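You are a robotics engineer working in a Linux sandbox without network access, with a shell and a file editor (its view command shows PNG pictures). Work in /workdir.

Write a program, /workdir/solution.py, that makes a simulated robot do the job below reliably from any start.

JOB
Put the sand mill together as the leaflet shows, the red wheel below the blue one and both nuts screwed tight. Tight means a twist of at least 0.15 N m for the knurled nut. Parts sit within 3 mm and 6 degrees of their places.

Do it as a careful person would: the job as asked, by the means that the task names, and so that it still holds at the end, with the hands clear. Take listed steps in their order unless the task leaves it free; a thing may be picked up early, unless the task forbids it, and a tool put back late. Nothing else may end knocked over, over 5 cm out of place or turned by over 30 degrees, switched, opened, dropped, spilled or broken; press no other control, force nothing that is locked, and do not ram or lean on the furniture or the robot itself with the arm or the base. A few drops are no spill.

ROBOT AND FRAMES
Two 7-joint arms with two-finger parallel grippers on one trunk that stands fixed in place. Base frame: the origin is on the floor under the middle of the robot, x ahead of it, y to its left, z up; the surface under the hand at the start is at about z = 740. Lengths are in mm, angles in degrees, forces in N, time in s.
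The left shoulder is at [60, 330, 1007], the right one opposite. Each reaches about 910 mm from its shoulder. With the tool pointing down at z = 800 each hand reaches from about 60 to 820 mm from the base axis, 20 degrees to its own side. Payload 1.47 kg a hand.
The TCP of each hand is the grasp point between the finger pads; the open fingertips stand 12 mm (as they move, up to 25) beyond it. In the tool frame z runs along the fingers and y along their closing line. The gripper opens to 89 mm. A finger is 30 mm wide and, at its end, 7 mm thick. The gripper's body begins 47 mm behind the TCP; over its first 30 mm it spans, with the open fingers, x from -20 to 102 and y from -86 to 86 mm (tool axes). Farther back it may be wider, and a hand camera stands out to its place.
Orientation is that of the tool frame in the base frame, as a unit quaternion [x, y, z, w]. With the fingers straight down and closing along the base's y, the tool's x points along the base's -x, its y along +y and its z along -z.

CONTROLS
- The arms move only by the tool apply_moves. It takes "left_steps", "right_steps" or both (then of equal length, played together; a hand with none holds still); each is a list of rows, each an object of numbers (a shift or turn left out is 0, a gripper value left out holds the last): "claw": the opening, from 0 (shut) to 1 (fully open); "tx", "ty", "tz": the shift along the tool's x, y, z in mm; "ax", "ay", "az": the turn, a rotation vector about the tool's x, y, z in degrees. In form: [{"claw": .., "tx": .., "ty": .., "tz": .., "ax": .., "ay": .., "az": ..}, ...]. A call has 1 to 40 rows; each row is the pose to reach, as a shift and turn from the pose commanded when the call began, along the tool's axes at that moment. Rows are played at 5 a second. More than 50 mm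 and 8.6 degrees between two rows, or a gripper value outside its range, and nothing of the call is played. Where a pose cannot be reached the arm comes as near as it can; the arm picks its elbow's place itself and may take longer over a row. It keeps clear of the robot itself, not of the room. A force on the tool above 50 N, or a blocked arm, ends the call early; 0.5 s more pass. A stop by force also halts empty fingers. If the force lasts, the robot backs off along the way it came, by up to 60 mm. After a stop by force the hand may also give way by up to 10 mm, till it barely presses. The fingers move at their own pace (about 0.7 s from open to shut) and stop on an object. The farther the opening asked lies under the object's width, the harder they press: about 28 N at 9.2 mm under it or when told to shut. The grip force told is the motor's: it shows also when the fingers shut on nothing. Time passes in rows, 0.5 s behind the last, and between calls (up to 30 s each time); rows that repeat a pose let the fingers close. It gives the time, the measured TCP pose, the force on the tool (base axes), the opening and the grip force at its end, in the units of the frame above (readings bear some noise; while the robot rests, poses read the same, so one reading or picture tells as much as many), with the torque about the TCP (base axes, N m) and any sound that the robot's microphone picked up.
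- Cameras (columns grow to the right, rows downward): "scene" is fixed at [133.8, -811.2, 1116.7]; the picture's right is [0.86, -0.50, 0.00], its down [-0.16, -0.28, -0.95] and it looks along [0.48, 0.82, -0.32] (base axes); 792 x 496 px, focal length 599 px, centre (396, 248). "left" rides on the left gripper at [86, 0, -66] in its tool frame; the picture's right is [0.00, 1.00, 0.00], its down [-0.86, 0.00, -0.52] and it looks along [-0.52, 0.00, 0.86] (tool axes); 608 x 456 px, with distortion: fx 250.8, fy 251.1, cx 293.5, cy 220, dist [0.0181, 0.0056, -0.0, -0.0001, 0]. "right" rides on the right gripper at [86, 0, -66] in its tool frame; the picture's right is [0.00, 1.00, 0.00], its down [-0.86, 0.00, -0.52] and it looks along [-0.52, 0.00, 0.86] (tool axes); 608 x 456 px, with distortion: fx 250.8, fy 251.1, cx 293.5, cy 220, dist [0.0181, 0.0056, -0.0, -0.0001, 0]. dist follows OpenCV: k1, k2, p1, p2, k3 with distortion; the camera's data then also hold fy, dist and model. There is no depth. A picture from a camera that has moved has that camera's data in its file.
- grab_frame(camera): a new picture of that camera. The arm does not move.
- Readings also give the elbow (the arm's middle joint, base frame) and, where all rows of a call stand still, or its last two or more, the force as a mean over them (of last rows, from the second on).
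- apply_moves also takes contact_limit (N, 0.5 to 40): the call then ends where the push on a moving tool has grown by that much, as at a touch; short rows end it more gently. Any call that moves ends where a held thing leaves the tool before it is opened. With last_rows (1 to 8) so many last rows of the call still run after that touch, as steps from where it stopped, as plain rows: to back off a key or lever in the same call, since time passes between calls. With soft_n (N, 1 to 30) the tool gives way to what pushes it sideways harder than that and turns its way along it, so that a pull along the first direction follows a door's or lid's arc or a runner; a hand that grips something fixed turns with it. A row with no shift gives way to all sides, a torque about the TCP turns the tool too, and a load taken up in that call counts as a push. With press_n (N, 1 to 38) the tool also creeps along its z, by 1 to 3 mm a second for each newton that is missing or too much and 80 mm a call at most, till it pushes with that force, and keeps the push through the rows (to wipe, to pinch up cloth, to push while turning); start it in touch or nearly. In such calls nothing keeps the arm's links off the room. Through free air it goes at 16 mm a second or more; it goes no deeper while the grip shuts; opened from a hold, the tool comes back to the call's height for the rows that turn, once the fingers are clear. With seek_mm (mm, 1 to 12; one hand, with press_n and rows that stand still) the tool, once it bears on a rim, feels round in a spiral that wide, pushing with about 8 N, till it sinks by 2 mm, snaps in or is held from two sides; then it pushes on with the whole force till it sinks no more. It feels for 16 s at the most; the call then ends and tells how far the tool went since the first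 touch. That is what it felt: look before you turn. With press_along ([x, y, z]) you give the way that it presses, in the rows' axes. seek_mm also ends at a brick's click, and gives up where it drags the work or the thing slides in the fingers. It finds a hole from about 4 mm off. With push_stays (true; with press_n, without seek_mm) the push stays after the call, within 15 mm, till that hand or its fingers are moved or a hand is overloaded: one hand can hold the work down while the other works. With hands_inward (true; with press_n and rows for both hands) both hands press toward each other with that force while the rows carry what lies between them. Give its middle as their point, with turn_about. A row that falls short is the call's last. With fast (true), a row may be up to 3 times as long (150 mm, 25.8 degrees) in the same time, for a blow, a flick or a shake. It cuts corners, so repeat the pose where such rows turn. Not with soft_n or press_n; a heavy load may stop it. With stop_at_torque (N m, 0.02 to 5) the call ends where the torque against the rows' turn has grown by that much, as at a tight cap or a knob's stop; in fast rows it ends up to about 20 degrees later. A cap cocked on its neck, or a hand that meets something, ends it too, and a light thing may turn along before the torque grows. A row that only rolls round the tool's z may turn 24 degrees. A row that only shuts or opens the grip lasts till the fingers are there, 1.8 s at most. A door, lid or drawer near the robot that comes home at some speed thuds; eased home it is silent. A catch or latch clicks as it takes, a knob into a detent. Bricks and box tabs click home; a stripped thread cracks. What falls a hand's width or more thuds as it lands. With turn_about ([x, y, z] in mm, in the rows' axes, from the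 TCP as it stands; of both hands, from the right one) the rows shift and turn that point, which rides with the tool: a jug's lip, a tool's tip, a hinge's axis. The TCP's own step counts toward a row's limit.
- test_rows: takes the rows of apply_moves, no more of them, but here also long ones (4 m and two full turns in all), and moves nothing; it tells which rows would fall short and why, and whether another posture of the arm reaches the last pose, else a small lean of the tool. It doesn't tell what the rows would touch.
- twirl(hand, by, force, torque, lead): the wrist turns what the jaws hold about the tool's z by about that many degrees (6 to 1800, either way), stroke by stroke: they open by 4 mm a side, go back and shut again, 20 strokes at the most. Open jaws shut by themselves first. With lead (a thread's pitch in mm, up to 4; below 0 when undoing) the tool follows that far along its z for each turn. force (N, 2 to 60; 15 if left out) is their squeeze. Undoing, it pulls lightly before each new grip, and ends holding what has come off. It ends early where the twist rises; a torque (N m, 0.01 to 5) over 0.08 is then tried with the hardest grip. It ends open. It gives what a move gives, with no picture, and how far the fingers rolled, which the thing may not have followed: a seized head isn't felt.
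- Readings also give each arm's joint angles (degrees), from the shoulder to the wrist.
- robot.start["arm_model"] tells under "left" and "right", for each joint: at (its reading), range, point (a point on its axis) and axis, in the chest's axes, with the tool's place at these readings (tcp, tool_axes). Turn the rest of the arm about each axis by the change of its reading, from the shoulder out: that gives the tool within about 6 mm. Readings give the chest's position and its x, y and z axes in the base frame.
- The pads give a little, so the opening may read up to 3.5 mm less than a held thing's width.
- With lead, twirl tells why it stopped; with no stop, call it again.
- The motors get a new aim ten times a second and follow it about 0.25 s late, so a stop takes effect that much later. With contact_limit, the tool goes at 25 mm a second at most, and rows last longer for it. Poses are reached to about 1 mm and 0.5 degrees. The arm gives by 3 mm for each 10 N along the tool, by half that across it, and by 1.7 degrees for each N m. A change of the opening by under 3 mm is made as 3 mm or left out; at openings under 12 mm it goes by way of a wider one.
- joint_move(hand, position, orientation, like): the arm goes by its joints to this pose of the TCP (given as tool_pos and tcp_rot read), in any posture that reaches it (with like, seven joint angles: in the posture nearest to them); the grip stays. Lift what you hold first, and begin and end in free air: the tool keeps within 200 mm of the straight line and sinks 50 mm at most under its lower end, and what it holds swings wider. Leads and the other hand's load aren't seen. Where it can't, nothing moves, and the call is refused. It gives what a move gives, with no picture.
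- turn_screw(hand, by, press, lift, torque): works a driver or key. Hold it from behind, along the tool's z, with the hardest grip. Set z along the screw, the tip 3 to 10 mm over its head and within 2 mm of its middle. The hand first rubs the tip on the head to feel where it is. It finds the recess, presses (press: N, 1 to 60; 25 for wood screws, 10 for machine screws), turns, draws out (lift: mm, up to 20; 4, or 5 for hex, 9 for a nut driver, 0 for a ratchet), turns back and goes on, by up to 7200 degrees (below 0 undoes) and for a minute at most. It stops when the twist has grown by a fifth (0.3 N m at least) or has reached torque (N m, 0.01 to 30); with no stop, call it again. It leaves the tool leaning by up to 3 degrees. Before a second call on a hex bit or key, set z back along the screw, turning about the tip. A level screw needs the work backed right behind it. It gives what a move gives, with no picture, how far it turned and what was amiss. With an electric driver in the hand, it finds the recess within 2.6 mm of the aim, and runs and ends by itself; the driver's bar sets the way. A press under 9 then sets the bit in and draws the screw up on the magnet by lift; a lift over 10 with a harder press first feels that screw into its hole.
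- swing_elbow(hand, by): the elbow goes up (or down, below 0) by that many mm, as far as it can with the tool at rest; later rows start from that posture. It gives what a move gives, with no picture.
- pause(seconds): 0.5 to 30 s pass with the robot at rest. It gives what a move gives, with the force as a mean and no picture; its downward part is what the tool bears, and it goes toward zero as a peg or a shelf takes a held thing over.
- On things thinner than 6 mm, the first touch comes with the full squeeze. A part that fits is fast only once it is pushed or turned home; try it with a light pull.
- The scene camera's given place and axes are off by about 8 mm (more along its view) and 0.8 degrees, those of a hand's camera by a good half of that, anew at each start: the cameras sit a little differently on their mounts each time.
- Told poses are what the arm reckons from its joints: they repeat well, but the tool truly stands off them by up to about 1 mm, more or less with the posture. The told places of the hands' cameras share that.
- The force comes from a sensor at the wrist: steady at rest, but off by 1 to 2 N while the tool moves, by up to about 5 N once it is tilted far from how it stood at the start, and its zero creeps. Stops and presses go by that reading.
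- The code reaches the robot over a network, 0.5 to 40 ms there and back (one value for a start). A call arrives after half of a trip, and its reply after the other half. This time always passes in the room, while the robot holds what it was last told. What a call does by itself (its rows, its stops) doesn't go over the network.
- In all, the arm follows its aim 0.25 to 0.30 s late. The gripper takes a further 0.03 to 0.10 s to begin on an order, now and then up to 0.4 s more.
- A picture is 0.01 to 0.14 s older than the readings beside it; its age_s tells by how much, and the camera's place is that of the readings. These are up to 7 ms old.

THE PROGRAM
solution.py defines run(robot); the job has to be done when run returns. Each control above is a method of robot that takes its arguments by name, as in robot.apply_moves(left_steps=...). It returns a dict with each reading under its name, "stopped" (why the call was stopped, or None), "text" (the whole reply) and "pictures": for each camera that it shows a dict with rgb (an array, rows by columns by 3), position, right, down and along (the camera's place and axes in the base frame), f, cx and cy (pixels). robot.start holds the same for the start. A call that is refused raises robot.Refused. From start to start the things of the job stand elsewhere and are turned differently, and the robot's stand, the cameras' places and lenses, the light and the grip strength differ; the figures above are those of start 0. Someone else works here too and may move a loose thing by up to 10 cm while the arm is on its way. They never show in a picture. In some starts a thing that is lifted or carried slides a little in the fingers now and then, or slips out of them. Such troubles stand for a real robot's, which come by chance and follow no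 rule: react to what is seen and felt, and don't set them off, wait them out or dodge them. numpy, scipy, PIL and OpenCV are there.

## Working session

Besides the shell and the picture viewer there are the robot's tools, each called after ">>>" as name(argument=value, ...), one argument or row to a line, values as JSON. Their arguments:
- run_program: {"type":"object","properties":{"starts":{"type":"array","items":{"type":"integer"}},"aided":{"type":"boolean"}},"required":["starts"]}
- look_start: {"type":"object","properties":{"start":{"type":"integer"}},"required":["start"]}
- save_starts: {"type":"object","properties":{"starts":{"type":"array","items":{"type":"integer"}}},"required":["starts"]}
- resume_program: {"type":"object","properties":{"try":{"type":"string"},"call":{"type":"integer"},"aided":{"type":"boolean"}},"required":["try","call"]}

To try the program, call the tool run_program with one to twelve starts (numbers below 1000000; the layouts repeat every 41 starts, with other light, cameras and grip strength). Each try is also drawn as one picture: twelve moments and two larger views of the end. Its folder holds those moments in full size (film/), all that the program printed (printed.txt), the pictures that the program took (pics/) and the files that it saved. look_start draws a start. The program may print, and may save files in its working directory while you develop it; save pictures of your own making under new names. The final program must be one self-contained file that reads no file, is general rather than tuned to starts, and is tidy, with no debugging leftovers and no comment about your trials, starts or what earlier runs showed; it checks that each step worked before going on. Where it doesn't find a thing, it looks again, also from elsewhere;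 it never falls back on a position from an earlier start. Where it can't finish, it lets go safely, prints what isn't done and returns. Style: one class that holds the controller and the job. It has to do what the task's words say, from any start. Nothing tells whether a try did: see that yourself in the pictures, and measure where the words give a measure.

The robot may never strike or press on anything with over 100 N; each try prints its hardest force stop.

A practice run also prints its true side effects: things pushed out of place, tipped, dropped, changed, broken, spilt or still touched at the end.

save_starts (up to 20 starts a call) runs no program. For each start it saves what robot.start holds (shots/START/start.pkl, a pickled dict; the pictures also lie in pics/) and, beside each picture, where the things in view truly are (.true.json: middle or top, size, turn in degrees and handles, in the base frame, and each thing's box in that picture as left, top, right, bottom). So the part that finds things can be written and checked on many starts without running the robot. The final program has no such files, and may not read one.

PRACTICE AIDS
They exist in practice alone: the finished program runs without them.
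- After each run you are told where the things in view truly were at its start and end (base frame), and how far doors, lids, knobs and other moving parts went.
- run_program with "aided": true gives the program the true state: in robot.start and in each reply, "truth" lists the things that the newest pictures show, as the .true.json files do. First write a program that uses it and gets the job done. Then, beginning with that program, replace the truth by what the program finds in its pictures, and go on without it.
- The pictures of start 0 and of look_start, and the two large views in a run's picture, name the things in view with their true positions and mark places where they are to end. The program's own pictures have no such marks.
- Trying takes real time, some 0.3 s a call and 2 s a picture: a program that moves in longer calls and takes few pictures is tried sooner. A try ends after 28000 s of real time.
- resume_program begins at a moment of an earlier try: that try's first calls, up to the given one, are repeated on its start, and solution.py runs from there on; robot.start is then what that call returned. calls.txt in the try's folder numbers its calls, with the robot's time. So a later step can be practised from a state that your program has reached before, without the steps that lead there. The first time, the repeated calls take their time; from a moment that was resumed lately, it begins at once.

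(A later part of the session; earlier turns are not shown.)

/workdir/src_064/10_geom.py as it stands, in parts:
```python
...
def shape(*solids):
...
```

View /workdir/runs/064_start209/film.png

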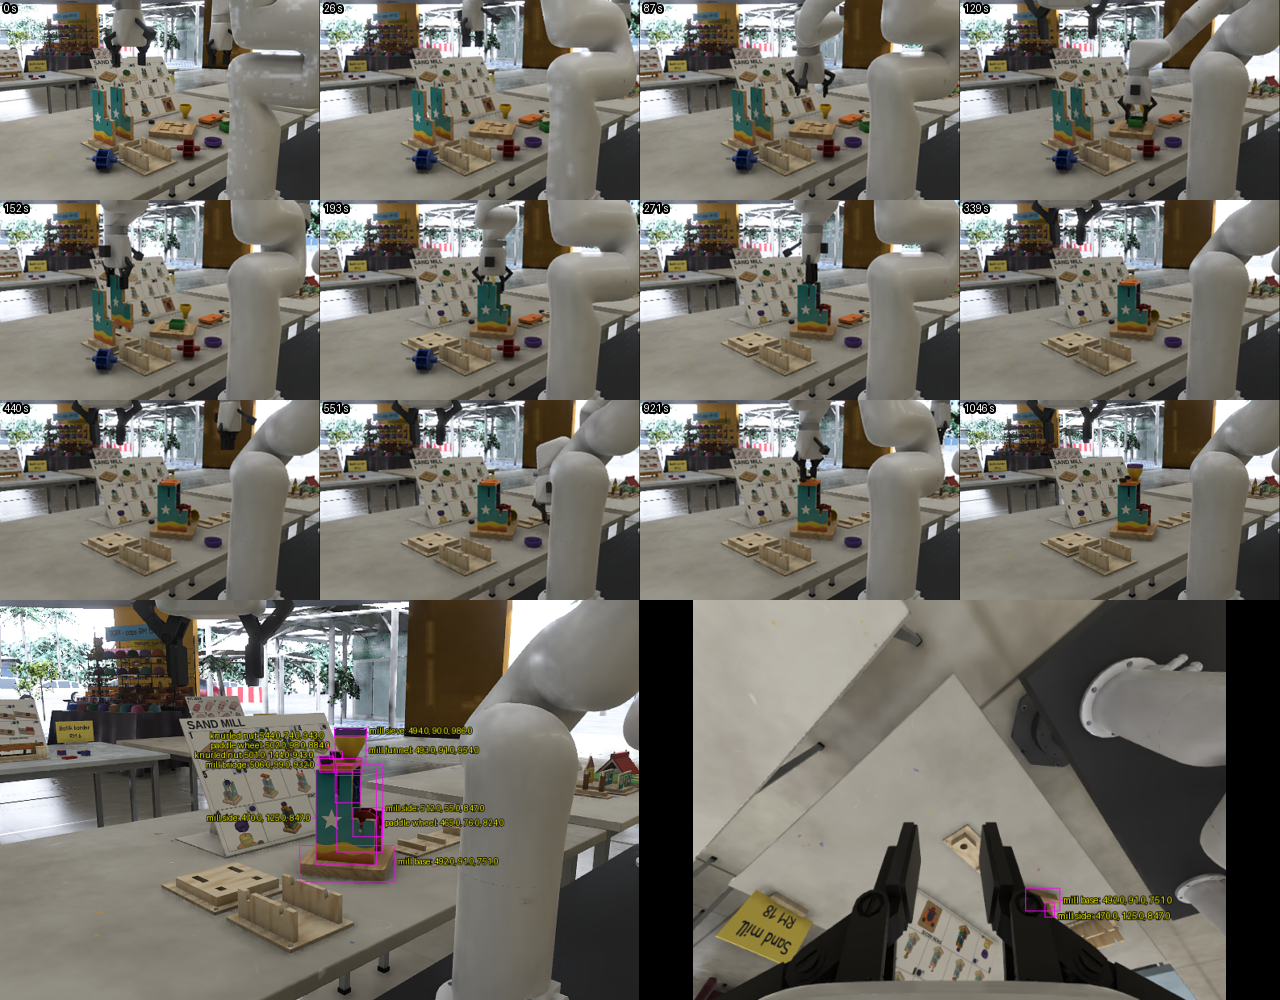

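```bash
cd /workdir && ls runs/064_start209 runs/064_start209/film; ls runs/064_start209/pics | tail -12; cat runs/064_start209/printed.txt | tail; cat dev/ev.py | head -60
```

```text
runs/064_start209:
calls.txt
film
film.png
pics
printed.txt
solution.py

runs/064_start209/film:
00_0s.png
01_26s.png
02_87s.png
03_120s.png
04_152s.png
05_193s.png
06_271s.png
07_339s.png
08_440s.png
09_551s.png
10_921s.png
11_1046s.png
428_left.json
428_left.png
430_left.json
430_left.png
437_left.json
437_left.png
440_left.json
440_left.png
442_left.json
442_left.png
444_left.json
444_left.png
Setback: the nut 1 has slipped out of the fingers
Setback: no hand gets at the nut 1
The sand mill is built, and both nuts are tight.
"""ev.py runprefix : slides, slips, sounds"""
import sys,glob,re
for d in sorted(glob.glob(f'/workdir/runs/{sys.argv[1]}_*'),key=lambda p:int(p.split('start')[-1])):
    out=[];name='';call=''
    for l in open(d+'/log.txt'):
        m=re.match(r'plan (\S+ ?\S*?) (left|right)',l)
        if m: name=m[1]
        m=re.match(r'\s*(#\d+) ([\d.]+)s',l)
        if m:
            call=m[1]; f=re.search(r' w([\d.]+)/([\d.]+)',l)
            if f and 1.5<float(f[2])<17 : out.append(f'{call} {name} weak {f[1]}/{f[2]}')
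        if l.startswith('  grip'):
            v=[float(x) for x in re.findall(r'-?\d+\.?\d*',l)]
            if max(map(abs,v[:6]))>1.5: out.append(f'{call} {name} grip {[round(x,1) for x in v]}')
        if 'heard' in l: out.append(f"{call} {name} {re.search(r'heard[^]]*',l)[0]}")
        if 'left the' in l or 'slipped' in l: out.append(f'{call} {name} {l.strip()[-90:]}')
    print(d.split('/')[-1],len(out)); [print('   ',o) for o in out[:int(sys.argv[2]) if len(sys.argv)>2 else 7]]
```

```bash
cd /workdir && python3 - <<'E'
import glob,cv2,numpy as np
rows=[]
for s in (209,210,214,215):
    ps=sorted(glob.glob(f'runs/064_start{s}/pics/*.png'))
    ps=[p for p in ps if 'scene' not in p]
    sel=[ps[-1],ps[-2],ps[-4]]
    ims=[]
    for p in sel:
        im=cv2.imread(p)[40:400,100:520].copy()
        cv2.putText(im,f'{s} {p.split("/")[-1]}',(5,18),0,0.55,(0,0,255),2); ims.append(im)
    f=sorted(glob.glob(f'runs/064_start{s}/film/*.png'))[-1]
    im=cv2.imread(f); 
    ims.append(cv2.resize(im,(int(im.shape[1]*360/im.shape[0]),360))[:,:480])
    rows.append(np.hstack(ims))
w=min(r.shape[1] for r in rows)
cv2.imwrite('/tmp/chk064.png',np.vstack([r[:,:w] for r in rows]))
E
```

```text
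(no output)
```

View /tmp/chk064.png

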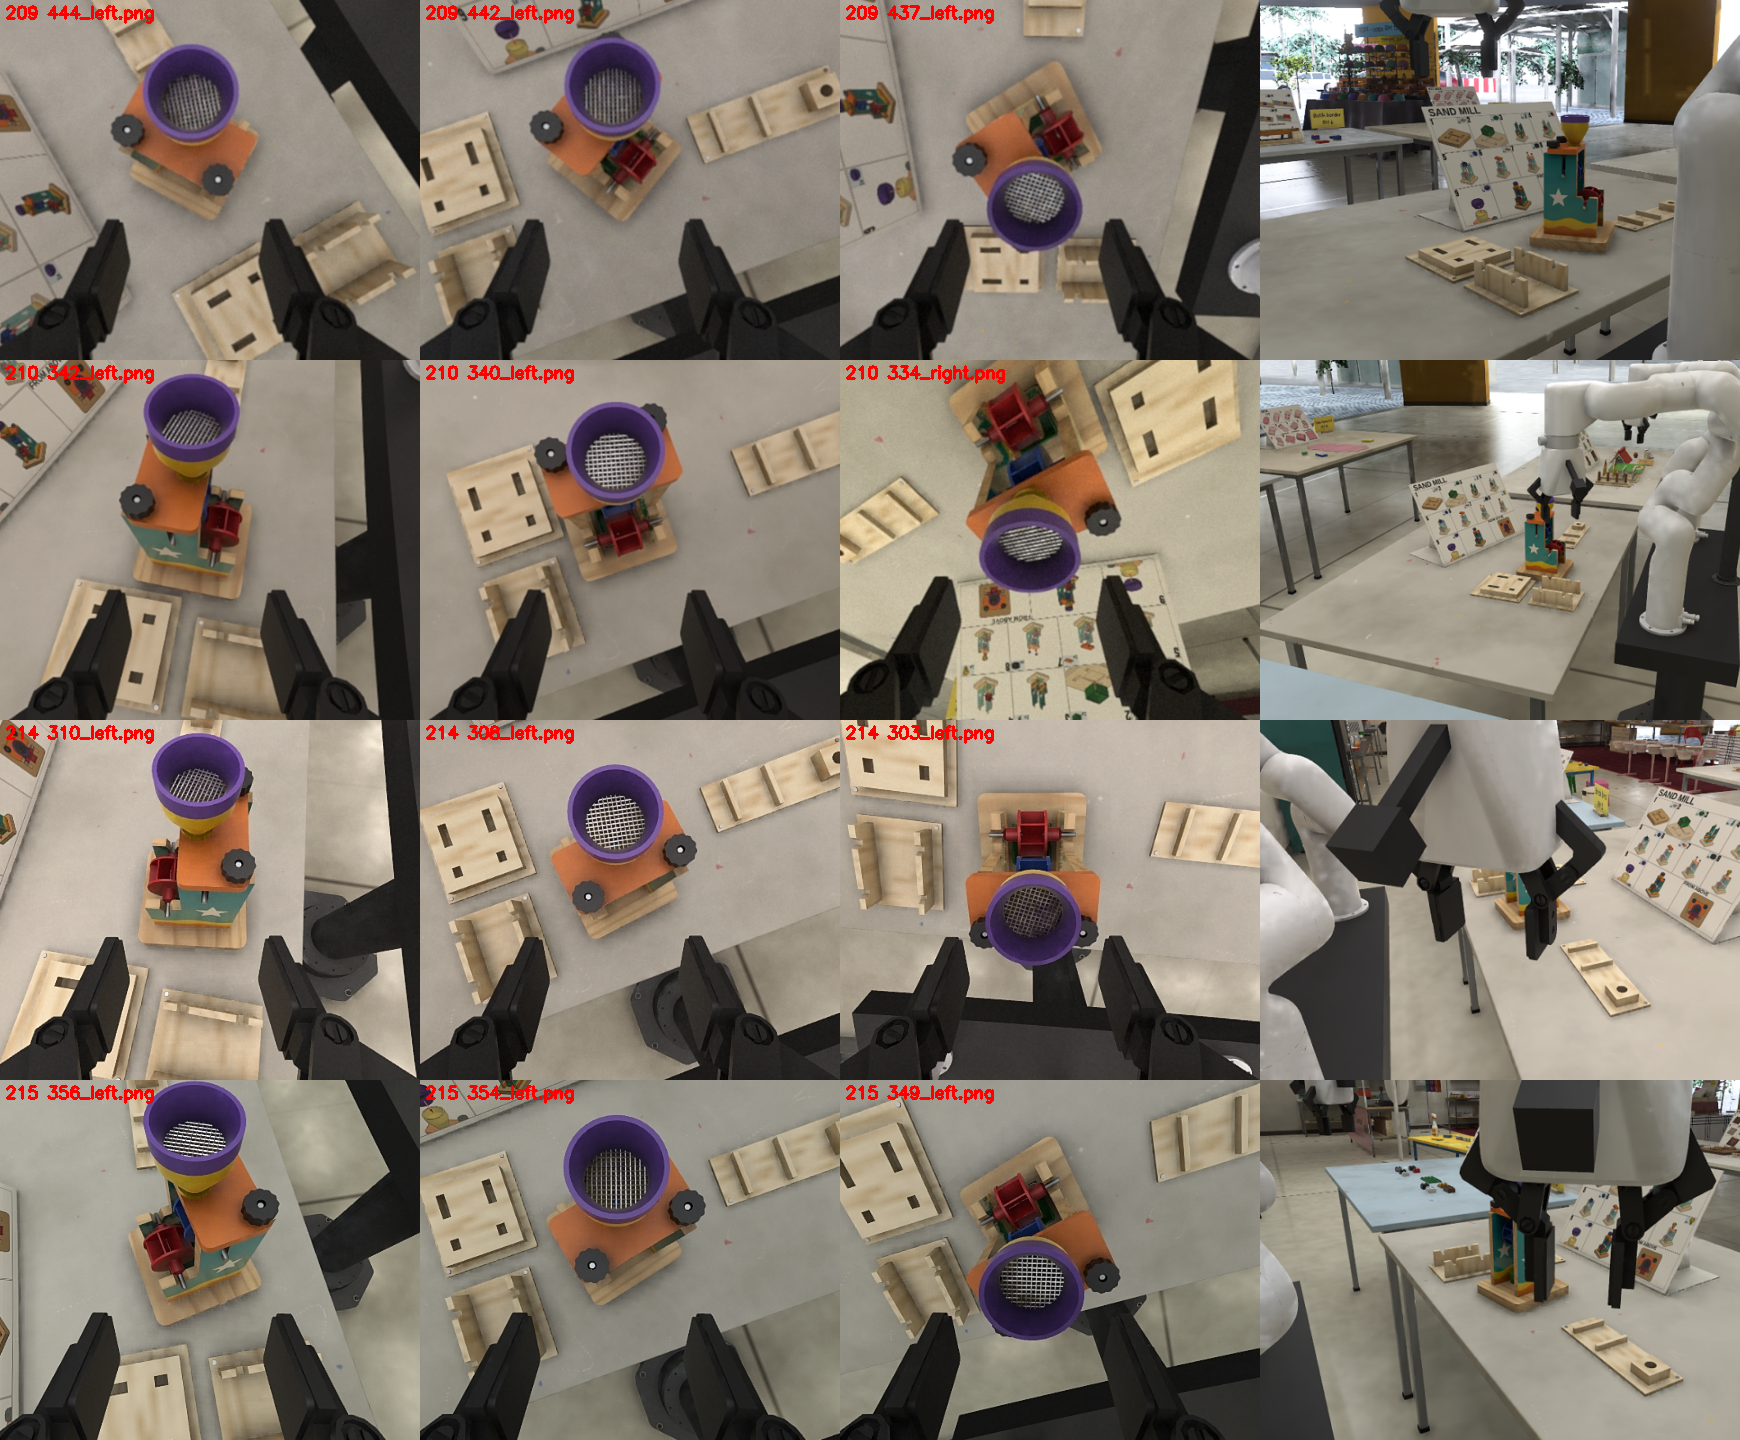

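```bash
cd /workdir && sed -n 620,1130p solution.py
```

```text
def refine(kind, T, views, others, spread, stages=COARSE + FINE, pivot=None):
    """The pose near T in which a part fits its pictures best, and the share of its edges that are then met."""
    pivot = pose(middle_of(kind, T)) if pivot is None else pivot

    def sights(x):
        moved = nudged(T, x, pivot)
        return [(kind, moved, view, view.pose, others) for view in views]

    x, share = fit(sights, spread, stages)
    return nudged(T, x, pivot), share


def follow(kind, T, views, others, spread, wide, pivot=None, shifts=(0,)):
    """Like refine, for a part that is likely still at T, but may be within the spread `wide` of one of the shifts."""
    stayed = moved = refine(kind, T, views, others, spread, FINE, pivot)
    if stayed[1] < 0.85:
        moved = best(refine(kind, shifted(T, shift), views, others, wide, stages, pivot)
                     for shift in shifts for stages in (FINE, COARSE + FINE))
    return moved if moved[1] > stayed[1] + 0.1 else stayed


def settle(kind, T, views, others):
    """Like refine, for a part that lies anyhow: it is taken to rest on the table unless the pictures tell otherwise."""
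    T, share = refine(kind, T, views, others, LOOSE)
    up = T[2, :3]
    for rest in kind.rests:
        own = np.r_[unit(up[:2]) * norm(rest[2, :2]), rest[2, 2]] if kind.round else rest[2, :3]
        tilt = angle_between(own, up)
        level = nudged(T, np.r_[0, 0, 0, unit(np.cross(T[:3, :3] @ own, UP)) * tilt], pose(middle_of(kind, T)))
        drop = level[2, 3] - TABLE - rest[2, 3]
        if tilt < 15 and abs(drop) < 4:
            level, met = refine(kind, shifted(level, -drop * UP), views, others, FLAT, FINE)
            if met > share - 0.07:
                return level, met
    return T, share


def right_way_up(T, view):
    """A nut's pose, turned over if a slanting view shows the other end on top: the wall of its collar is dark."""
    face = put(T, (0, 0, 13 if T[2, 2] > 0 else 3))
    sight = view.pose[:3, 3] - face
    if abs(T[2, 2]) < 0.95 or angle_between(sight, UP) < 25:
        return T
    ways = spun(range(-40, 41, 10))[:, :3, :3] @ unit(sight * LEVEL)
    wall, beside = sample(view.rgb, project(view, face + np.array([7.2 * ways + 1.5 * UP, 10 * ways]))).mean((1, 2))
    return T if (wall < 0.9 * beside) == (T[2, 2] < 0) else T @ pose((0, 0, 13), (0, 180, 0))


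def footing(kind, T, others):
    """How well a pose rests on something, neither in the air nor sunk into the table or another thing: 1 at best."""
    if np.mean(clearance(put(T, kind.form.core), others) < -0.5) > 0.25:
        return 0.0
    points = put(T, kind.form.edges[::3, :3])
    gap = min(max(clearance(points, others).min(), 0), points[:, 2].min() - TABLE)
    return 1.0 if kind.level else np.clip(1.2 - abs(gap) / 8, 0.5, 1)


def showing(kind, T, views, others, count=4, least=0.15):
    """The views that show a part best, and at least that share of it."""
    points = put(T, kind.form.core)
    seen = np.array([np.mean(in_picture(view, project(view, points))
                             & ~blocked(view.pose[:3, 3], points, others, -3, 2.5)) for view in views])
    worth = (seen > least) * seen ** 2 / [norm(points.mean(0) - view.pose[:3, 3]) for view in views]
    return [views[k] for k in np.argsort(-worth)[:count] if worth[k] > 0.15 * worth.max()]


def likeness(kind, poses, views, others):
    """For each pose, how well the part's colour fills its outline in the views and ends there: 1 at best."""
    ways = circle(1, count=12).T
    score, weight = np.zeros(len(poses)), np.full(len(poses), 0.2)
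    points = placed(kind.form.core, poses)
    for view in views:
        pixels = project(view, points)
        middle = pixels.mean(1, keepdims=True)
        rim = np.take_along_axis(pixels, ((pixels - middle) @ ways).argmax(1)[..., None], 1)
        ring = middle + 1.55 * (rim - middle) + 1.5 * ways.T
        seen = in_picture(view, pixels) & ~blocked(view.pose[:3, 3], points[0], others, -3, 2.5).all()
        mask = mask_of(view, kind.colours[:1])
        within, beyond = pick(mask, pixels) * seen, pick(mask, ring) * in_picture(view, ring)
        score += within.mean(1) - beyond.mean(1) * seen.mean(1)
        weight += seen.mean(1)
    return score / weight


def blots(kind, views, others, heights, count=3):
    """The likeliest places for the middle of a part, at one of these heights: where its colour shows in all views."""
    grid = np.stack(np.meshgrid(np.arange(230, 980, 5.0), np.arange(-680, 680, 5.0), heights, indexing="ij"), -1)
    coloured, seen = np.zeros(grid.shape[:3]), np.full(grid.shape[:3], 0.4)
    for view in views:
        pixels = project(view, grid)
        free = in_picture(view, pixels) & (norm(grid - view.pose[:3, 3]) < 650)
        coloured += pick(mask_of(view, kind.colours[:1]), pixels) * free
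        seen += free
    share = coloured / seen * (clearance(grid.reshape(-1, 3), others, 4.0) > 3).reshape(seen.shape)
    size = np.array([1, 1, 0]) * kind.form.radius / 5
    share = gaussian_filter(share, 0.4 * size) - gaussian_filter(share, 1.1 * size)
    peaks = (share >= maximum_filter(share, (5, 5, 9))) & (share > 0.06)
    places = grid[peaks][np.argsort(-share[peaks])]
    borne = np.minimum(clearance(places, others, 150.0), places[:, 2] - TABLE) < kind.form.radius + 20
    return places[borne][:count]


def resting(kind, views, others, support):
    """Guesses at a part that is at rest at about this height: likeness, pose, and how usual that is."""
    steps = 6.0 * np.arange(-int(kind.form.radius / 22), int(kind.form.radius / 22) + 1)
    shifts = np.array([(x, y, 0) for x in steps for y in steps])
    gap = min(35, kind.period / kind.ways / 2)
    for rest in kind.rests:
        turns = np.arange(0, kind.period, 360 if kind.round and abs(rest[2, 2]) > 0.99 else 10)
        yaws = np.repeat(turns, len(shifts))
        for place in blots(kind, views, others, [support + middle_of(kind, rest)[2]]):
            poses = shifted(np.repeat(spun(turns) @ rest, len(shifts), 0),
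                            np.tile(shifts, (len(turns), 1)) + (*place[:2], support))
            score = likeness(kind, poses, views, others)
            for _ in range(kind.ways):
                k = score.argmax()
                yield score[k], poses[k], 1.0 if rest is kind.rests[0] else UNUSUAL
                score[np.abs((yaws - yaws[k] + kind.period / 2) % kind.period - kind.period / 2) < gap] = -1


def tumbled(kind, views, others, count=2000):
    """Guesses at a part that may lie anyhow, at any height."""
    for place in blots(kind, views, others, TABLE + np.arange(8, 260, 10)):
        turns = Rotation.random(count).as_matrix()
        poses = np.tile(EYE, (count, 1, 1))
        poses[:, :3, :3] = turns
        poses[:, :3, 3] = np.random.normal(place, kind.form.radius / 12, (count, 3)) - turns @ kind.form.core.mean(0)
        score = likeness(kind, poses, views, others)
        for _ in range(16):
            k = score.argmax()
            yield score[k], poses[k], UNUSUAL
            score[np.einsum("nij,tij->nt", turns, turns[k] @ kind.twins[:, :3, :3]).max(1) > 2.8] = -1


def sureness(kind, T, share, views, others):
    return share * np.clip(1.5 * likeness(kind, T[None], views, others)[0], 0, 1)


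def judge(kind, T, views, others, usual=UNUSUAL):
    """Follows up a guess at a part. Returns its pose and how sure that is."""
    near = showing(kind, T, views, others)
    if not near:
        return None, 0.0
    T, share = refine(kind, T, near, others, FLAT) if kind.level else settle(kind, T, near, others)
    sure = usual * footing(kind, T, others) * sureness(kind, T, share, near, others)
    return T, sure


def search(kind, views, others, support):
    """Seeks a part that is at rest at about this height or, with none, lies anyhow. Returns what judge does."""
    guesses = resting(kind, views, others, support) if support else tumbled(kind, views, others)
    guesses = sorted(guesses, key=lambda guess: -guess[0])[:6 if support else 24]
    return best([(None, 0.0)] + [judge(kind, T, views, others, usual) for score, T, usual in guesses
                                 if score > max(0.15, guesses[0][0] - 0.25)])


def calibrate(things, views, fix, stages):
    """Finds how a camera sits on its mount, from its views of the fingers and of level things (pairs of kind and pose).

    Returns the mount's correction as six numbers, the things' poses and the share of their edges that are met.
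    """
    def poses(x):
        return [T @ pose((dx, dy, 0), (0, 0, yaw)) for (_, T), (dx, dy, yaw) in zip(things, x[6:].reshape(-1, 3))]

    def sights(x):
        mount, moved = pose(x[:3], x[3:6]), poses(x)
        return ([(fingers(), view.tool, view, view.told @ mount, []) for view in bare]
                + [(things[k][0], moved[k], view, view.told @ mount, others[k]) for k, view in pairs])

    bare = [variant(view, free=np.ones_like(view.free)) for view in views if view.opening > FULLY_OPEN - 1]
    others = [[(other.form, T) for other, T in things if other is not kind] for kind, _ in things]
    pairs = [(k, view) for k, (kind, T) in enumerate(things) for view in showing(kind, T, views, others[k], 9)]
    spread = [8, 8, 12, 0.6, 0.6, 0.6] + [20, 20, 10] * len(things)
    x, share = fit(sights, spread, stages, np.r_[fix, np.zeros(3 * len(things))])
    return (x[:6], poses(x)), share


def landmarks(views):
    """Points in space that two of the views show alike."""
    sift, marks, points = cv2.SIFT_create(contrastThreshold=0.02), [], [np.zeros((0, 3))]
    for view in views:
        grey = np.clip(view.rgb.mean(2) * 170 / np.percentile(view.rgb, 80), 0, 255).astype(np.uint8)
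        keys, looks = sift.detectAndCompute(grey, view.free)
        if keys:
            marks.append((view.pose[:3, 3], rays(view, [key.pt for key in keys]), unit(looks)))
    for (a, u, these), (b, v, those) in combinations(marks, 2):
        alike = these @ those.T
        partner = alike.argmax(1)
        mutual = (alike.max(1) > 0.85) & (alike.argmax(0)[partner] == np.arange(len(partner)))
        u, v = u[mutual], v[partner[mutual]]
        across = np.cross(u, v)
        depth = np.sum(np.cross(b - a, v) * across, 1) / np.maximum(norm(across), 0.01) ** 2
        met = (np.abs(unit(across) @ (b - a)) < 2) & (norm(across) > 0.15) & (depth > 50) & (depth < 900)
        points.append(a + u[met] * depth[met, None])
    return np.vstack(points)


def find_leaflet(views, others):
    """The leaflet, a sheet that leans back by 30 degrees, as a wedge and its pose; None if it doesn't show."""
    points = landmarks(views)
    points = points[(points[:, 2] > TABLE + 8) & (points[:, 2] < TABLE + 280) & (clearance(points, others) > 10)]
    feet = np.arange(400, 1100, 3.0)
    sheet, most = None, 60
    for T in spun(np.arange(-50, 50.1, 1)):
        p = put(inv(T), points)
        foot = p[:, 0] - (p[:, 2] - TABLE) * np.tan(np.radians(30))
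        counts = np.convolve(np.histogram(foot, feet)[0], (1, 2, 1), "same")
        if counts.max() > most:
            at, most = feet[counts.argmax()] + 1.5, counts.max()
            ends = np.percentile(p[np.abs(foot - at) < 5, 1], (1, 99))
            sheet, half = T @ pose((at, ends.mean(), TABLE)), 215 + max(395 - np.ptp(ends), 0) / 2
    if sheet is None:
        return None
    return shape(solid([[(-4, 0), (200, 0), (200, 270), (152, 270)]], (-half, half), rot_x(90))), sheet


# ---------------------------------------------------------------- the kit

RACK_SLOTS = (rot_z(-90), pose((0, 70, 0)) @ rot_z(-90))

STEPS = {  # in the leaflet's order: each part's seat in the mill's frame, and the parts that bear it
    "tub": (pose((0, -10.5, -5)), ()),
    "side 1": (pose((-41.5, -0.5, 0)), ()),
    "side 2": (pose((41.5, -0.5, 0)), ()),
    "red wheel": (pose((0, -30, 62)) @ rot_y(90), ("side 1", "side 2")),
    "blue wheel": (pose((0, 13, 122)) @ rot_y(90), ("side 1", "side 2")),
    "bridge": (pose((0, 17.5, 165)), ("side 1", "side 2")),
    "nut 1": (pose((-41.5, 36.5, 175)), ("bridge",)),
    "nut 2": (pose((41.5, 36.5, 175)), ("bridge",)),
    "funnel": (pose((0, 2.5, 161)), ("bridge",)),
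    "sieve": (pose((0, 2.5, 214)), ("funnel",))}

SOUGHT = (  # the plainest first
    "red wheel", "blue wheel", "tub", "bridge", "funnel", "sieve", "side 1", "side 2", "nut 1", "nut 2")


def make_kind(colours, solids, rests=(EYE,), holds=(), twins=(EYE,), entry=0.0, period=360, ways=1,
              level=False, screwed=False):
    """A kind of part.

    It `rests` on the table in these ways, most often in the first; `holds` are grips on it; `twins` turn it into
    itself; it goes `entry` deep into its seat. Its outline repeats after `period`, and may be mistaken in so many
    `ways`. A `level` part always stands upright, and a `screwed` one is seated by turning the upright tool.
    """
    form = shape(*solids)
    rests = [shifted(rest, -put(rest, form.centre) * LEVEL - UP * put(rest, form.edges[:, :3])[:, 2].min())
             for rest in rests]
    holds = [variant(hold, depth=30 - put(inv(hold.tool), form.cloud)[:, 2].min()) for hold in holds]
    return Record(colours=colours, form=form, rests=rests, holds=holds, twins=np.array(twins), entry=entry,
                  period=period, ways=ways, level=level, screwed=screwed, round=solids[0].span is None)


def pinches(at, width, leans, flips=(0,), cost=0.0, spare=9.0):
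    """Grips across the y axis of the frame `at`, leaning about it, in which the pads reach down to its origin.

    The open jaws stand wider than the part by `spare`.
    """
    holds = []
    for lean in leans:
        inset = np.clip(lean * 8 / 30, -8, 8)
        rise = 7 * np.cos(np.radians(lean)) + (15 - abs(inset)) * abs(np.sin(np.radians(lean)))
        tool = at @ pose((0, 0, rise)) @ rot_y(lean) @ pose((-inset, 0, fingertip(width) - 7)) @ DOWN
        holds += [Record(tool=tool @ rot_z(flip), width=width, open=width + spare, cost=cost) for flip in flips]
    return holds


def side_solids(at=EYE):
    def slot(y, top, bottom):
        return [(y + 7.5, top), (y + 3.5, top - 8), (y + 3.5, bottom),
                (y - 3.5, bottom), (y - 3.5, top - 8), (y - 7.5, top)]

    def tenon(front, rear):
        return [(front, 0), (front, -13), (front + 2, -15), (rear - 2, -15), (rear, -13), (rear, 0)]

    outline = ([(-53.5, 0)] + tenon(-42, -26) + tenon(8, 44) + [(53.5, 0), (53.5, 165)] + slot(13.5, 165, 119)
               + [(-11.5, 165), (-11.5, 80)] + slot(-29.5, 80, 59) + [(-53.5, 80)])
    return [solid([outline], (-6, 6), at @ rot_z(90) @ rot_x(90), creases=(0, 1)),
            turned((0, 165), (3, 165), (3, 185), (2, 186), (0, 186), at=at @ pose((0, 37, 0)))]


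def make_kit():
    """The kinds of parts by name, and under "rack" both sides as they stand in it."""
    def height(z):
        return pose((0, 0, z))

    def under(z):
        return height(z) @ rot_y(180)

    recess = oblong(55.4, 55.4, at=(0, -10.5))
    slots = [oblong(12.2, length, at=(x, y)) for x in (-41.5, 41.5) for y, length in ((25.5, 36.2), (-34.5, 16.2))]
    holes = [circle(3.4, (-41.5, 19), 16), circle(3.4, (41.5, 19), 16), circle(9.2, (0, -15))]
    half_wheel = [(0, 52), (3, 52), (3, 34.5), (4.4, 34.5), (8, 31), (8, 16), (27.8, 16), (27.8, 13.5), (26, 13.5)]
    painted, any_yaw, both = ("teal", "wood", "yellow", "orange"), spun(range(0, 360, 15)), (0, 180)
    slight, steep, any_lean = (0, -10, 10, -20, 20, -32, 32), (-45, 45, -60, 60), (0, -20, 20, -45, 45, 60)
    kit = {
        "base": make_kind(
            ("wood",), [solid([oblong(150, 155, 12.5), recess] + slots, (-22, 0), creases=(1,)),
                        block((-52, -50, -22), (52, 50, -16)), block((-29, -40, -22), (29, 19, -5))],
            (EYE,), pinches(pose((0, 25.5, -9)) @ rot_z(90), 70.8, slight, both, spare=5.2),
            period=90, ways=4, level=True),
        "rack": make_kind(painted, side_solids(RACK_SLOTS[0]) + side_solids(RACK_SLOTS[1]), ways=3, level=True),
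        "side": make_kind(
            painted, side_solids(), (rot_y(90), rot_y(-90), EYE, rot_x(-90)),
            pinches(pose((0, 21, 124)), 65, slight, both)
            + pinches(pose((0, 8, 134)) @ rot_z(90), 12, (-45,), both, 3.0)
            + [hold for face in (-1, 1) for hold in pinches(pose((-5 * face, 21, 135)) @ rot_y(90 * face), 65,
                                                            (-30 * face, -45 * face), both)], entry=15, ways=2),
        "tub": make_kind(
            ("green",), [solid([oblong(54, 54, 5.5), oblong(49, 49, 3)], (1.2, 29.4), creases=(1,), rounded=True),
                         solid([oblong(49.5, 49.5, 3)], (1.2, 2.5)), block((-20, -20, 0), (20, 20, 2))],
            (EYE, rot_y(90), rot_y(180)), pinches(height(10), 54, slight + steep) + pinches(under(20), 54, any_lean),
            spun(range(0, 360, 90)), entry=5),
        "bridge": make_kind(
            ("orange",), [solid([oblong(110, 58, 7.3)] + holes, (0, 10), creases=(0, 1))], (EYE,),
            pinches(height(-3), 58, slight, both) + pinches(height(1.8), 58, slight, both, 1.0), entry=21, ways=2),
        "nut": make_kind(
            ("black",), [turned((0, 0), (7.2, 0), (7.2, 3), (12.4, 3), (12.4, 13), (0, 13))],
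            (EYE, rot_y(90), rot_y(180)), pinches(height(2), 25.5, slight + steep) + pinches(under(11), 25.5, any_lean)
            + [hold for end in (height(2), under(11)) for hold in pinches(end @ pose((4.5, 0, 0)), 25.5, (66,))],
            any_yaw, entry=11, screwed=True),
        "funnel": make_kind(
            ("yellow",), [turned((0, 0), (7.1, 0), (8.6, 2), (8.6, 14), (13.8, 14), (13.8, 18), (10.6, 18), (27.4, 48),
                                 (27.4, 62), (24.6, 62), (24.6, 49), (0, 14))],
            (EYE, rot_y(69), rot_y(88), rot_y(180)),
            pinches(height(44), 55, slight + steep) + pinches(under(60), 55, any_lean), any_yaw, entry=14),
        "sieve": make_kind(
            ("purple",), [turned((0, 0), (22.8, 0), (24.4, 9), (29, 9), (29, 21), (26, 21), (21, 3), (0, 3))],
            (EYE, rot_y(82), rot_y(180)), pinches(height(10), 58, slight) + pinches(under(19), 58, any_lean),
            any_yaw, entry=9)}
    rolls = spun(range(0, 360, 5))
    for colour, entry in (("red", 21), ("blue", 46)):
        kit[colour] = make_kind(
            (colour,), [turned(*half_wheel, *[(r, -z) for r, z in half_wheel[::-1]])], (rot_y(90), rot_y(55.4)),
            pinches(frame((10.5, 0, 0), [(0, 1, 0), (0, 0, 1), (1, 0, 0)]), 32, (0,))
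            + [hold for lean in (30, 50, 70, 90) for hold in pinches(rot_y(lean) @ height(-12), 55.6, (0,), both, 4.0)],
            np.r_[rolls, rolls @ rot_x(180)], entry=entry, period=180, ways=3)
        edges = kit[colour].form.edges
        edges[np.abs(edges[:, 2]) < 13.4, 12] *= 0.25  # between the discs, the outline depends on how the paddles stand
    paint = np.array([(0, y, z) for y in (-46, -20, -4, 24, 47) for z in (32, 58, 85, 112, 142) if y > -10 or z < 60])
    kit["side"].form.core = paint
    kit["rack"].form.core = np.vstack([put(slot, paint) for slot in RACK_SLOTS])
    kit["rack"].rests = [pose((0, -35, 22))]
    return kit


def make_fixtures():
    """The rack, the wheels' cradle and the bridge's stand, in the frame of the rack."""
    return [shape(block((-74, -38, -22), (85, 110, -16)), block((-62, -22, -22), (58, 92, -0.5))),
            shape(block((-260, -16, -22), (-100, 104, -16)),
                  block((-250, 0, -22), (-110, 8, 23)), block((-250, 82, -22), (-110, 90, 23))),
            shape(block((-112, -570, -22), (-32, -345, -16)), block((-94, -557, -22), (-50, -513, 0)),
                  block((-107, -440, -22), (-37, -430, -4.5)), block((-107, -370, -22), (-37, -360, -4.5)))]


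# ---------------------------------------------------------------- plans

LIFT = 25.0  # how far a part is lifted, beyond its entry, before it is carried


def standoff(hold, seated):
    """The step from a hold back to where the fingers are clear of the part: before it's taken, or once seated."""
    return pose((0, 0, -max(hold.depth, 35 if seated else 55)))


def spiral(radius):
    """Level shifts that wind outward to this radius and come back to the middle."""
    shares = np.linspace(0, 1, 36) ** 0.7
    ways = np.c_[np.cos(19 * shares), np.sin(19 * shares), 0 * shares]
    return np.r_[radius * shares[:, None] * ways, np.zeros((3, 3))]


def tipped(seat, shift, tilt):
    """The tub's pose over its seat, shifted toward one corner along both sides, and with that corner lowest."""
    corner = pose((27, 27, 0))
    return nudged(seat, np.r_[shift, shift, 0, tilt * unit(np.array([-1, 1, 0]))], seat @ corner)


def aimed(point, away, leans):
    """Poses of a tool that points at a point from so far away, from above and leaning from all sides."""
    return np.array([pose(point) @ turn @ rot_y(lean) @ pose((0, 0, away)) @ DOWN
                     for lean in leans for turn in spun(range(0, 360, 20))])


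def escape(points, others, ground):
    """The level shift that takes these points best away from the other things, and not beyond the outline `ground`."""
    def worth(shift):
        inside = cv2.pointPolygonTest(ground, tuple((points.mean(0) + shift)[:2]), True)
        return sum(clearance(points + share * shift, others, 30.0).min() for share in (0.2, 0.5, 1)) + min(inside, 40)

    return max(np.pad(circle(45), ((0, 0), (0, 1))), key=worth)


def toil(arm, tools, opening, obstacles):
    """How hard each of these poses of the tool is for the arm: infinite if it is out of reach or doesn't keep clear."""
    q, strain = inverse(arm, tools)
    gaps = room(arm, q, gripper(opening), obstacles)
    cramp = 0.3 * norm(np.maximum(1 - gaps / 6, 0)) + 0.2 * np.maximum(1 - gaps[:, PADS:].min(1) / 25, 0)
    return np.where(gaps.min(1) > 0.7, strain / 2 + cramp, np.inf)


def hidden(tools, points, others):
    """For poses of the tool, whether one of the things stands between its camera and a point that goes with each."""
    sight = np.linspace(points, (tools @ MOUNT)[..., :3, 3], 12)[2:]
    return (clearance(sight.reshape(-1, 3), others) < 6).reshape(sight.shape[:-1]).any(0)


def effort(arm, kind, T, holds, others, seated):
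    """For each hold on a part at T: how hard it is for the arm (infinite if it can't be), and the easiest twin."""
    twins = T @ kind.twins
    tools = twins[:, None] @ np.array([hold.tool for hold in holds])
    clear = tools @ np.array([standoff(hold, seated) for hold in holds])
    tilt = angle_between(tools[..., :3, 2], -UP)
    steepest = 4 if seated and kind.screwed else 72
    cost = np.where(tilt < steepest, (tilt / 35) ** 2 + [hold.cost for hold in holds], np.inf)
    if not seated:
        cost += 3 * hidden(clear, (tools @ (0, 0, 15, 1))[..., :3], others)
    for width, wide in {(hold.width, hold.open) for hold in holds}:
        for poses, opening, obstacles in ((tools, width, others), (tools, wide, others + [(kind.form, T)]),
                                          (clear, wide, others),
                                          (shifted(tools, (kind.entry + LIFT) * UP), width, others)):
            live = np.isfinite(cost) & [hold.width == width for hold in holds]
            if live.any():
                cost[live] += toil(arm, poses[live], opening, obstacles)
    return cost.min(0), twins[cost.argmin(0)]


def plan(arms, kind, start, seat, stops, others, held, whim):
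    """The first leg of a part's easiest way from pose `start` to its seat, if need be by way of stops on the table.

    With no seat, any stop is the goal. `whim` lets chance choose among ways that are nearly as easy.
    Returns the whole way's effort, the hand and the hold, the part's poses (as twins) at the leg's two ends and
    whether the leg ends in the seat; None if there is no way.
    """
    holds = kind.holds + ([held.hold] if held else [])
    poses = [start] + stops + ([] if seat is None else [seat])
    tables = [[effort(arms[hand], kind, T, holds, others, T is seat) for hand in HANDS] for T in poses]
    cost = np.array([[table[0] for table in row] for row in tables])
    cost += whim * np.random.random(cost.shape)
    if held:
        cost[:, :, -1] += np.where(np.arange(2) == HANDS.index(held.hand), 0, np.inf)
        cost[0, :, :-1], cost[0, HANDS.index(held.hand), -1] = np.inf, 0
    legs = (cost[:, None] + cost).reshape(len(poses), len(poses), -1) + 4
    if held:
        legs[1:, 1:, len(holds) - 1::len(holds)] = np.inf
    goals = range(1, len(poses)) if seat is None else [len(poses) - 1]
    total, before, _ = dijkstra(legs.min(2), indices=goals, return_predecessors=True, min_only=True)
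    if np.isinf(total[0]):
        return None
    end = before[0]
    side, k = divmod(legs[0, end].argmin(), len(holds))
    return Record(effort=total[0], hand=HANDS[side], hold=holds[k],
                  start=tables[0][side][1][k], end=tables[end][side][1][k], seated=poses[end] is seat)


def table_grid(ground):
    """Points on the table, of which only the part within the outline `ground` is known."""
    grid = np.array([(x, y, TABLE) for x in np.arange(300, 800, 10.0) for y in np.arange(-400, 400, 10.0)])
    return grid, np.array([cv2.pointPolygonTest(ground, tuple(point[:2]), True) for point in grid])


def table_stops(kind, rests, ground, others):
    """Poses in which a part could be set down, on a few free places that both hands reach."""
    grid, inside = table_grid(ground)
    gaps = np.minimum(clearance(grid + 4 * UP, others, 110.0), clearance(grid + 45 * UP, others, 110.0))
    worth = np.where(inside > 0, gaps - 0.15 * norm((grid - (470, 0, TABLE)) * (1, 1.5, 0)), -np.inf)
    stops = []
    for _ in range(3):
        place = grid[worth.argmax()]
        worth[norm(grid - place) < 90] = -np.inf
        for rest in rests:
            step = 360 if kind.round and abs(rest[2, 2]) > 0.99 else 40 if kind.period == 360 else 30
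            stops += [shifted(turn @ rest, place) for turn in spun(range(0, kind.period, step))]
    return [T for T in stops if clearance(put(T, kind.form.cloud), others).min() > 12]


def strain_at(arms, kit, bases):
    """For each pose of the base, how strained the arms would be over the seats that leave them least choice."""
    def strain(name, hands, twin=EYE):
        kind = kit[name.split()[0]]
        tools = raised(bases @ STEPS[name][0] @ twin, kind.entry + LIFT + 10) @ kind.holds[0].tool
        return np.min([inverse(arms[hand], tools @ turn)[1] for hand in hands for turn in spun((0, 180))], 0)

    return np.max([strain("side 1", ["left"]), strain("side 2", ["left"]), strain("red wheel", HANDS, rot_z(190)),
                   strain("nut 1", HANDS), strain("nut 2", HANDS)], 0)


def brushes(base, B, shift, things, margin=6.0):
    """Whether a shift takes the base within that margin of the things, and nearer to them than it stands."""
    points = put(B, [(x, y, z) for x, y in thinned(base.form.edges[:, :2], 12) for z in (-19, -3)])
    gaps = [clearance(points + step, things).min() for step in np.linspace(0, shift, int(norm(shift) / 25) + 2)]
    return min(gaps) < min(gaps[0] - 1, margin)


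def workplace(arms, kit, B, ground, fixtures, loose):
    """The shortest shift of the base that brings all seats in reach, with fewest loose parts in its way; or None."""
    grid, inside = table_grid(ground)
    shifts = (grid - B[:3, 3]) * (1, 1, 0)
    shifts = shifts[(norm(shifts) < 200) & (inside > 20)]
    strain = strain_at(arms, kit, shifted(np.tile(B, (len(shifts), 1, 1)), shifts))
    cost = norm(shifts) + 60 * strain
    shift, least = None, np.inf
    for k in np.argsort(cost):
        if cost[k] >= least:
            break
        if not brushes(kit["base"], B, shifts[k], fixtures, 8.0):
            total = cost[k] + 40 * sum(brushes(kit["base"], B, shifts[k], [thing]) for thing in loose)
            if total < least:
                shift, least = shifts[k], total
    return shift
```

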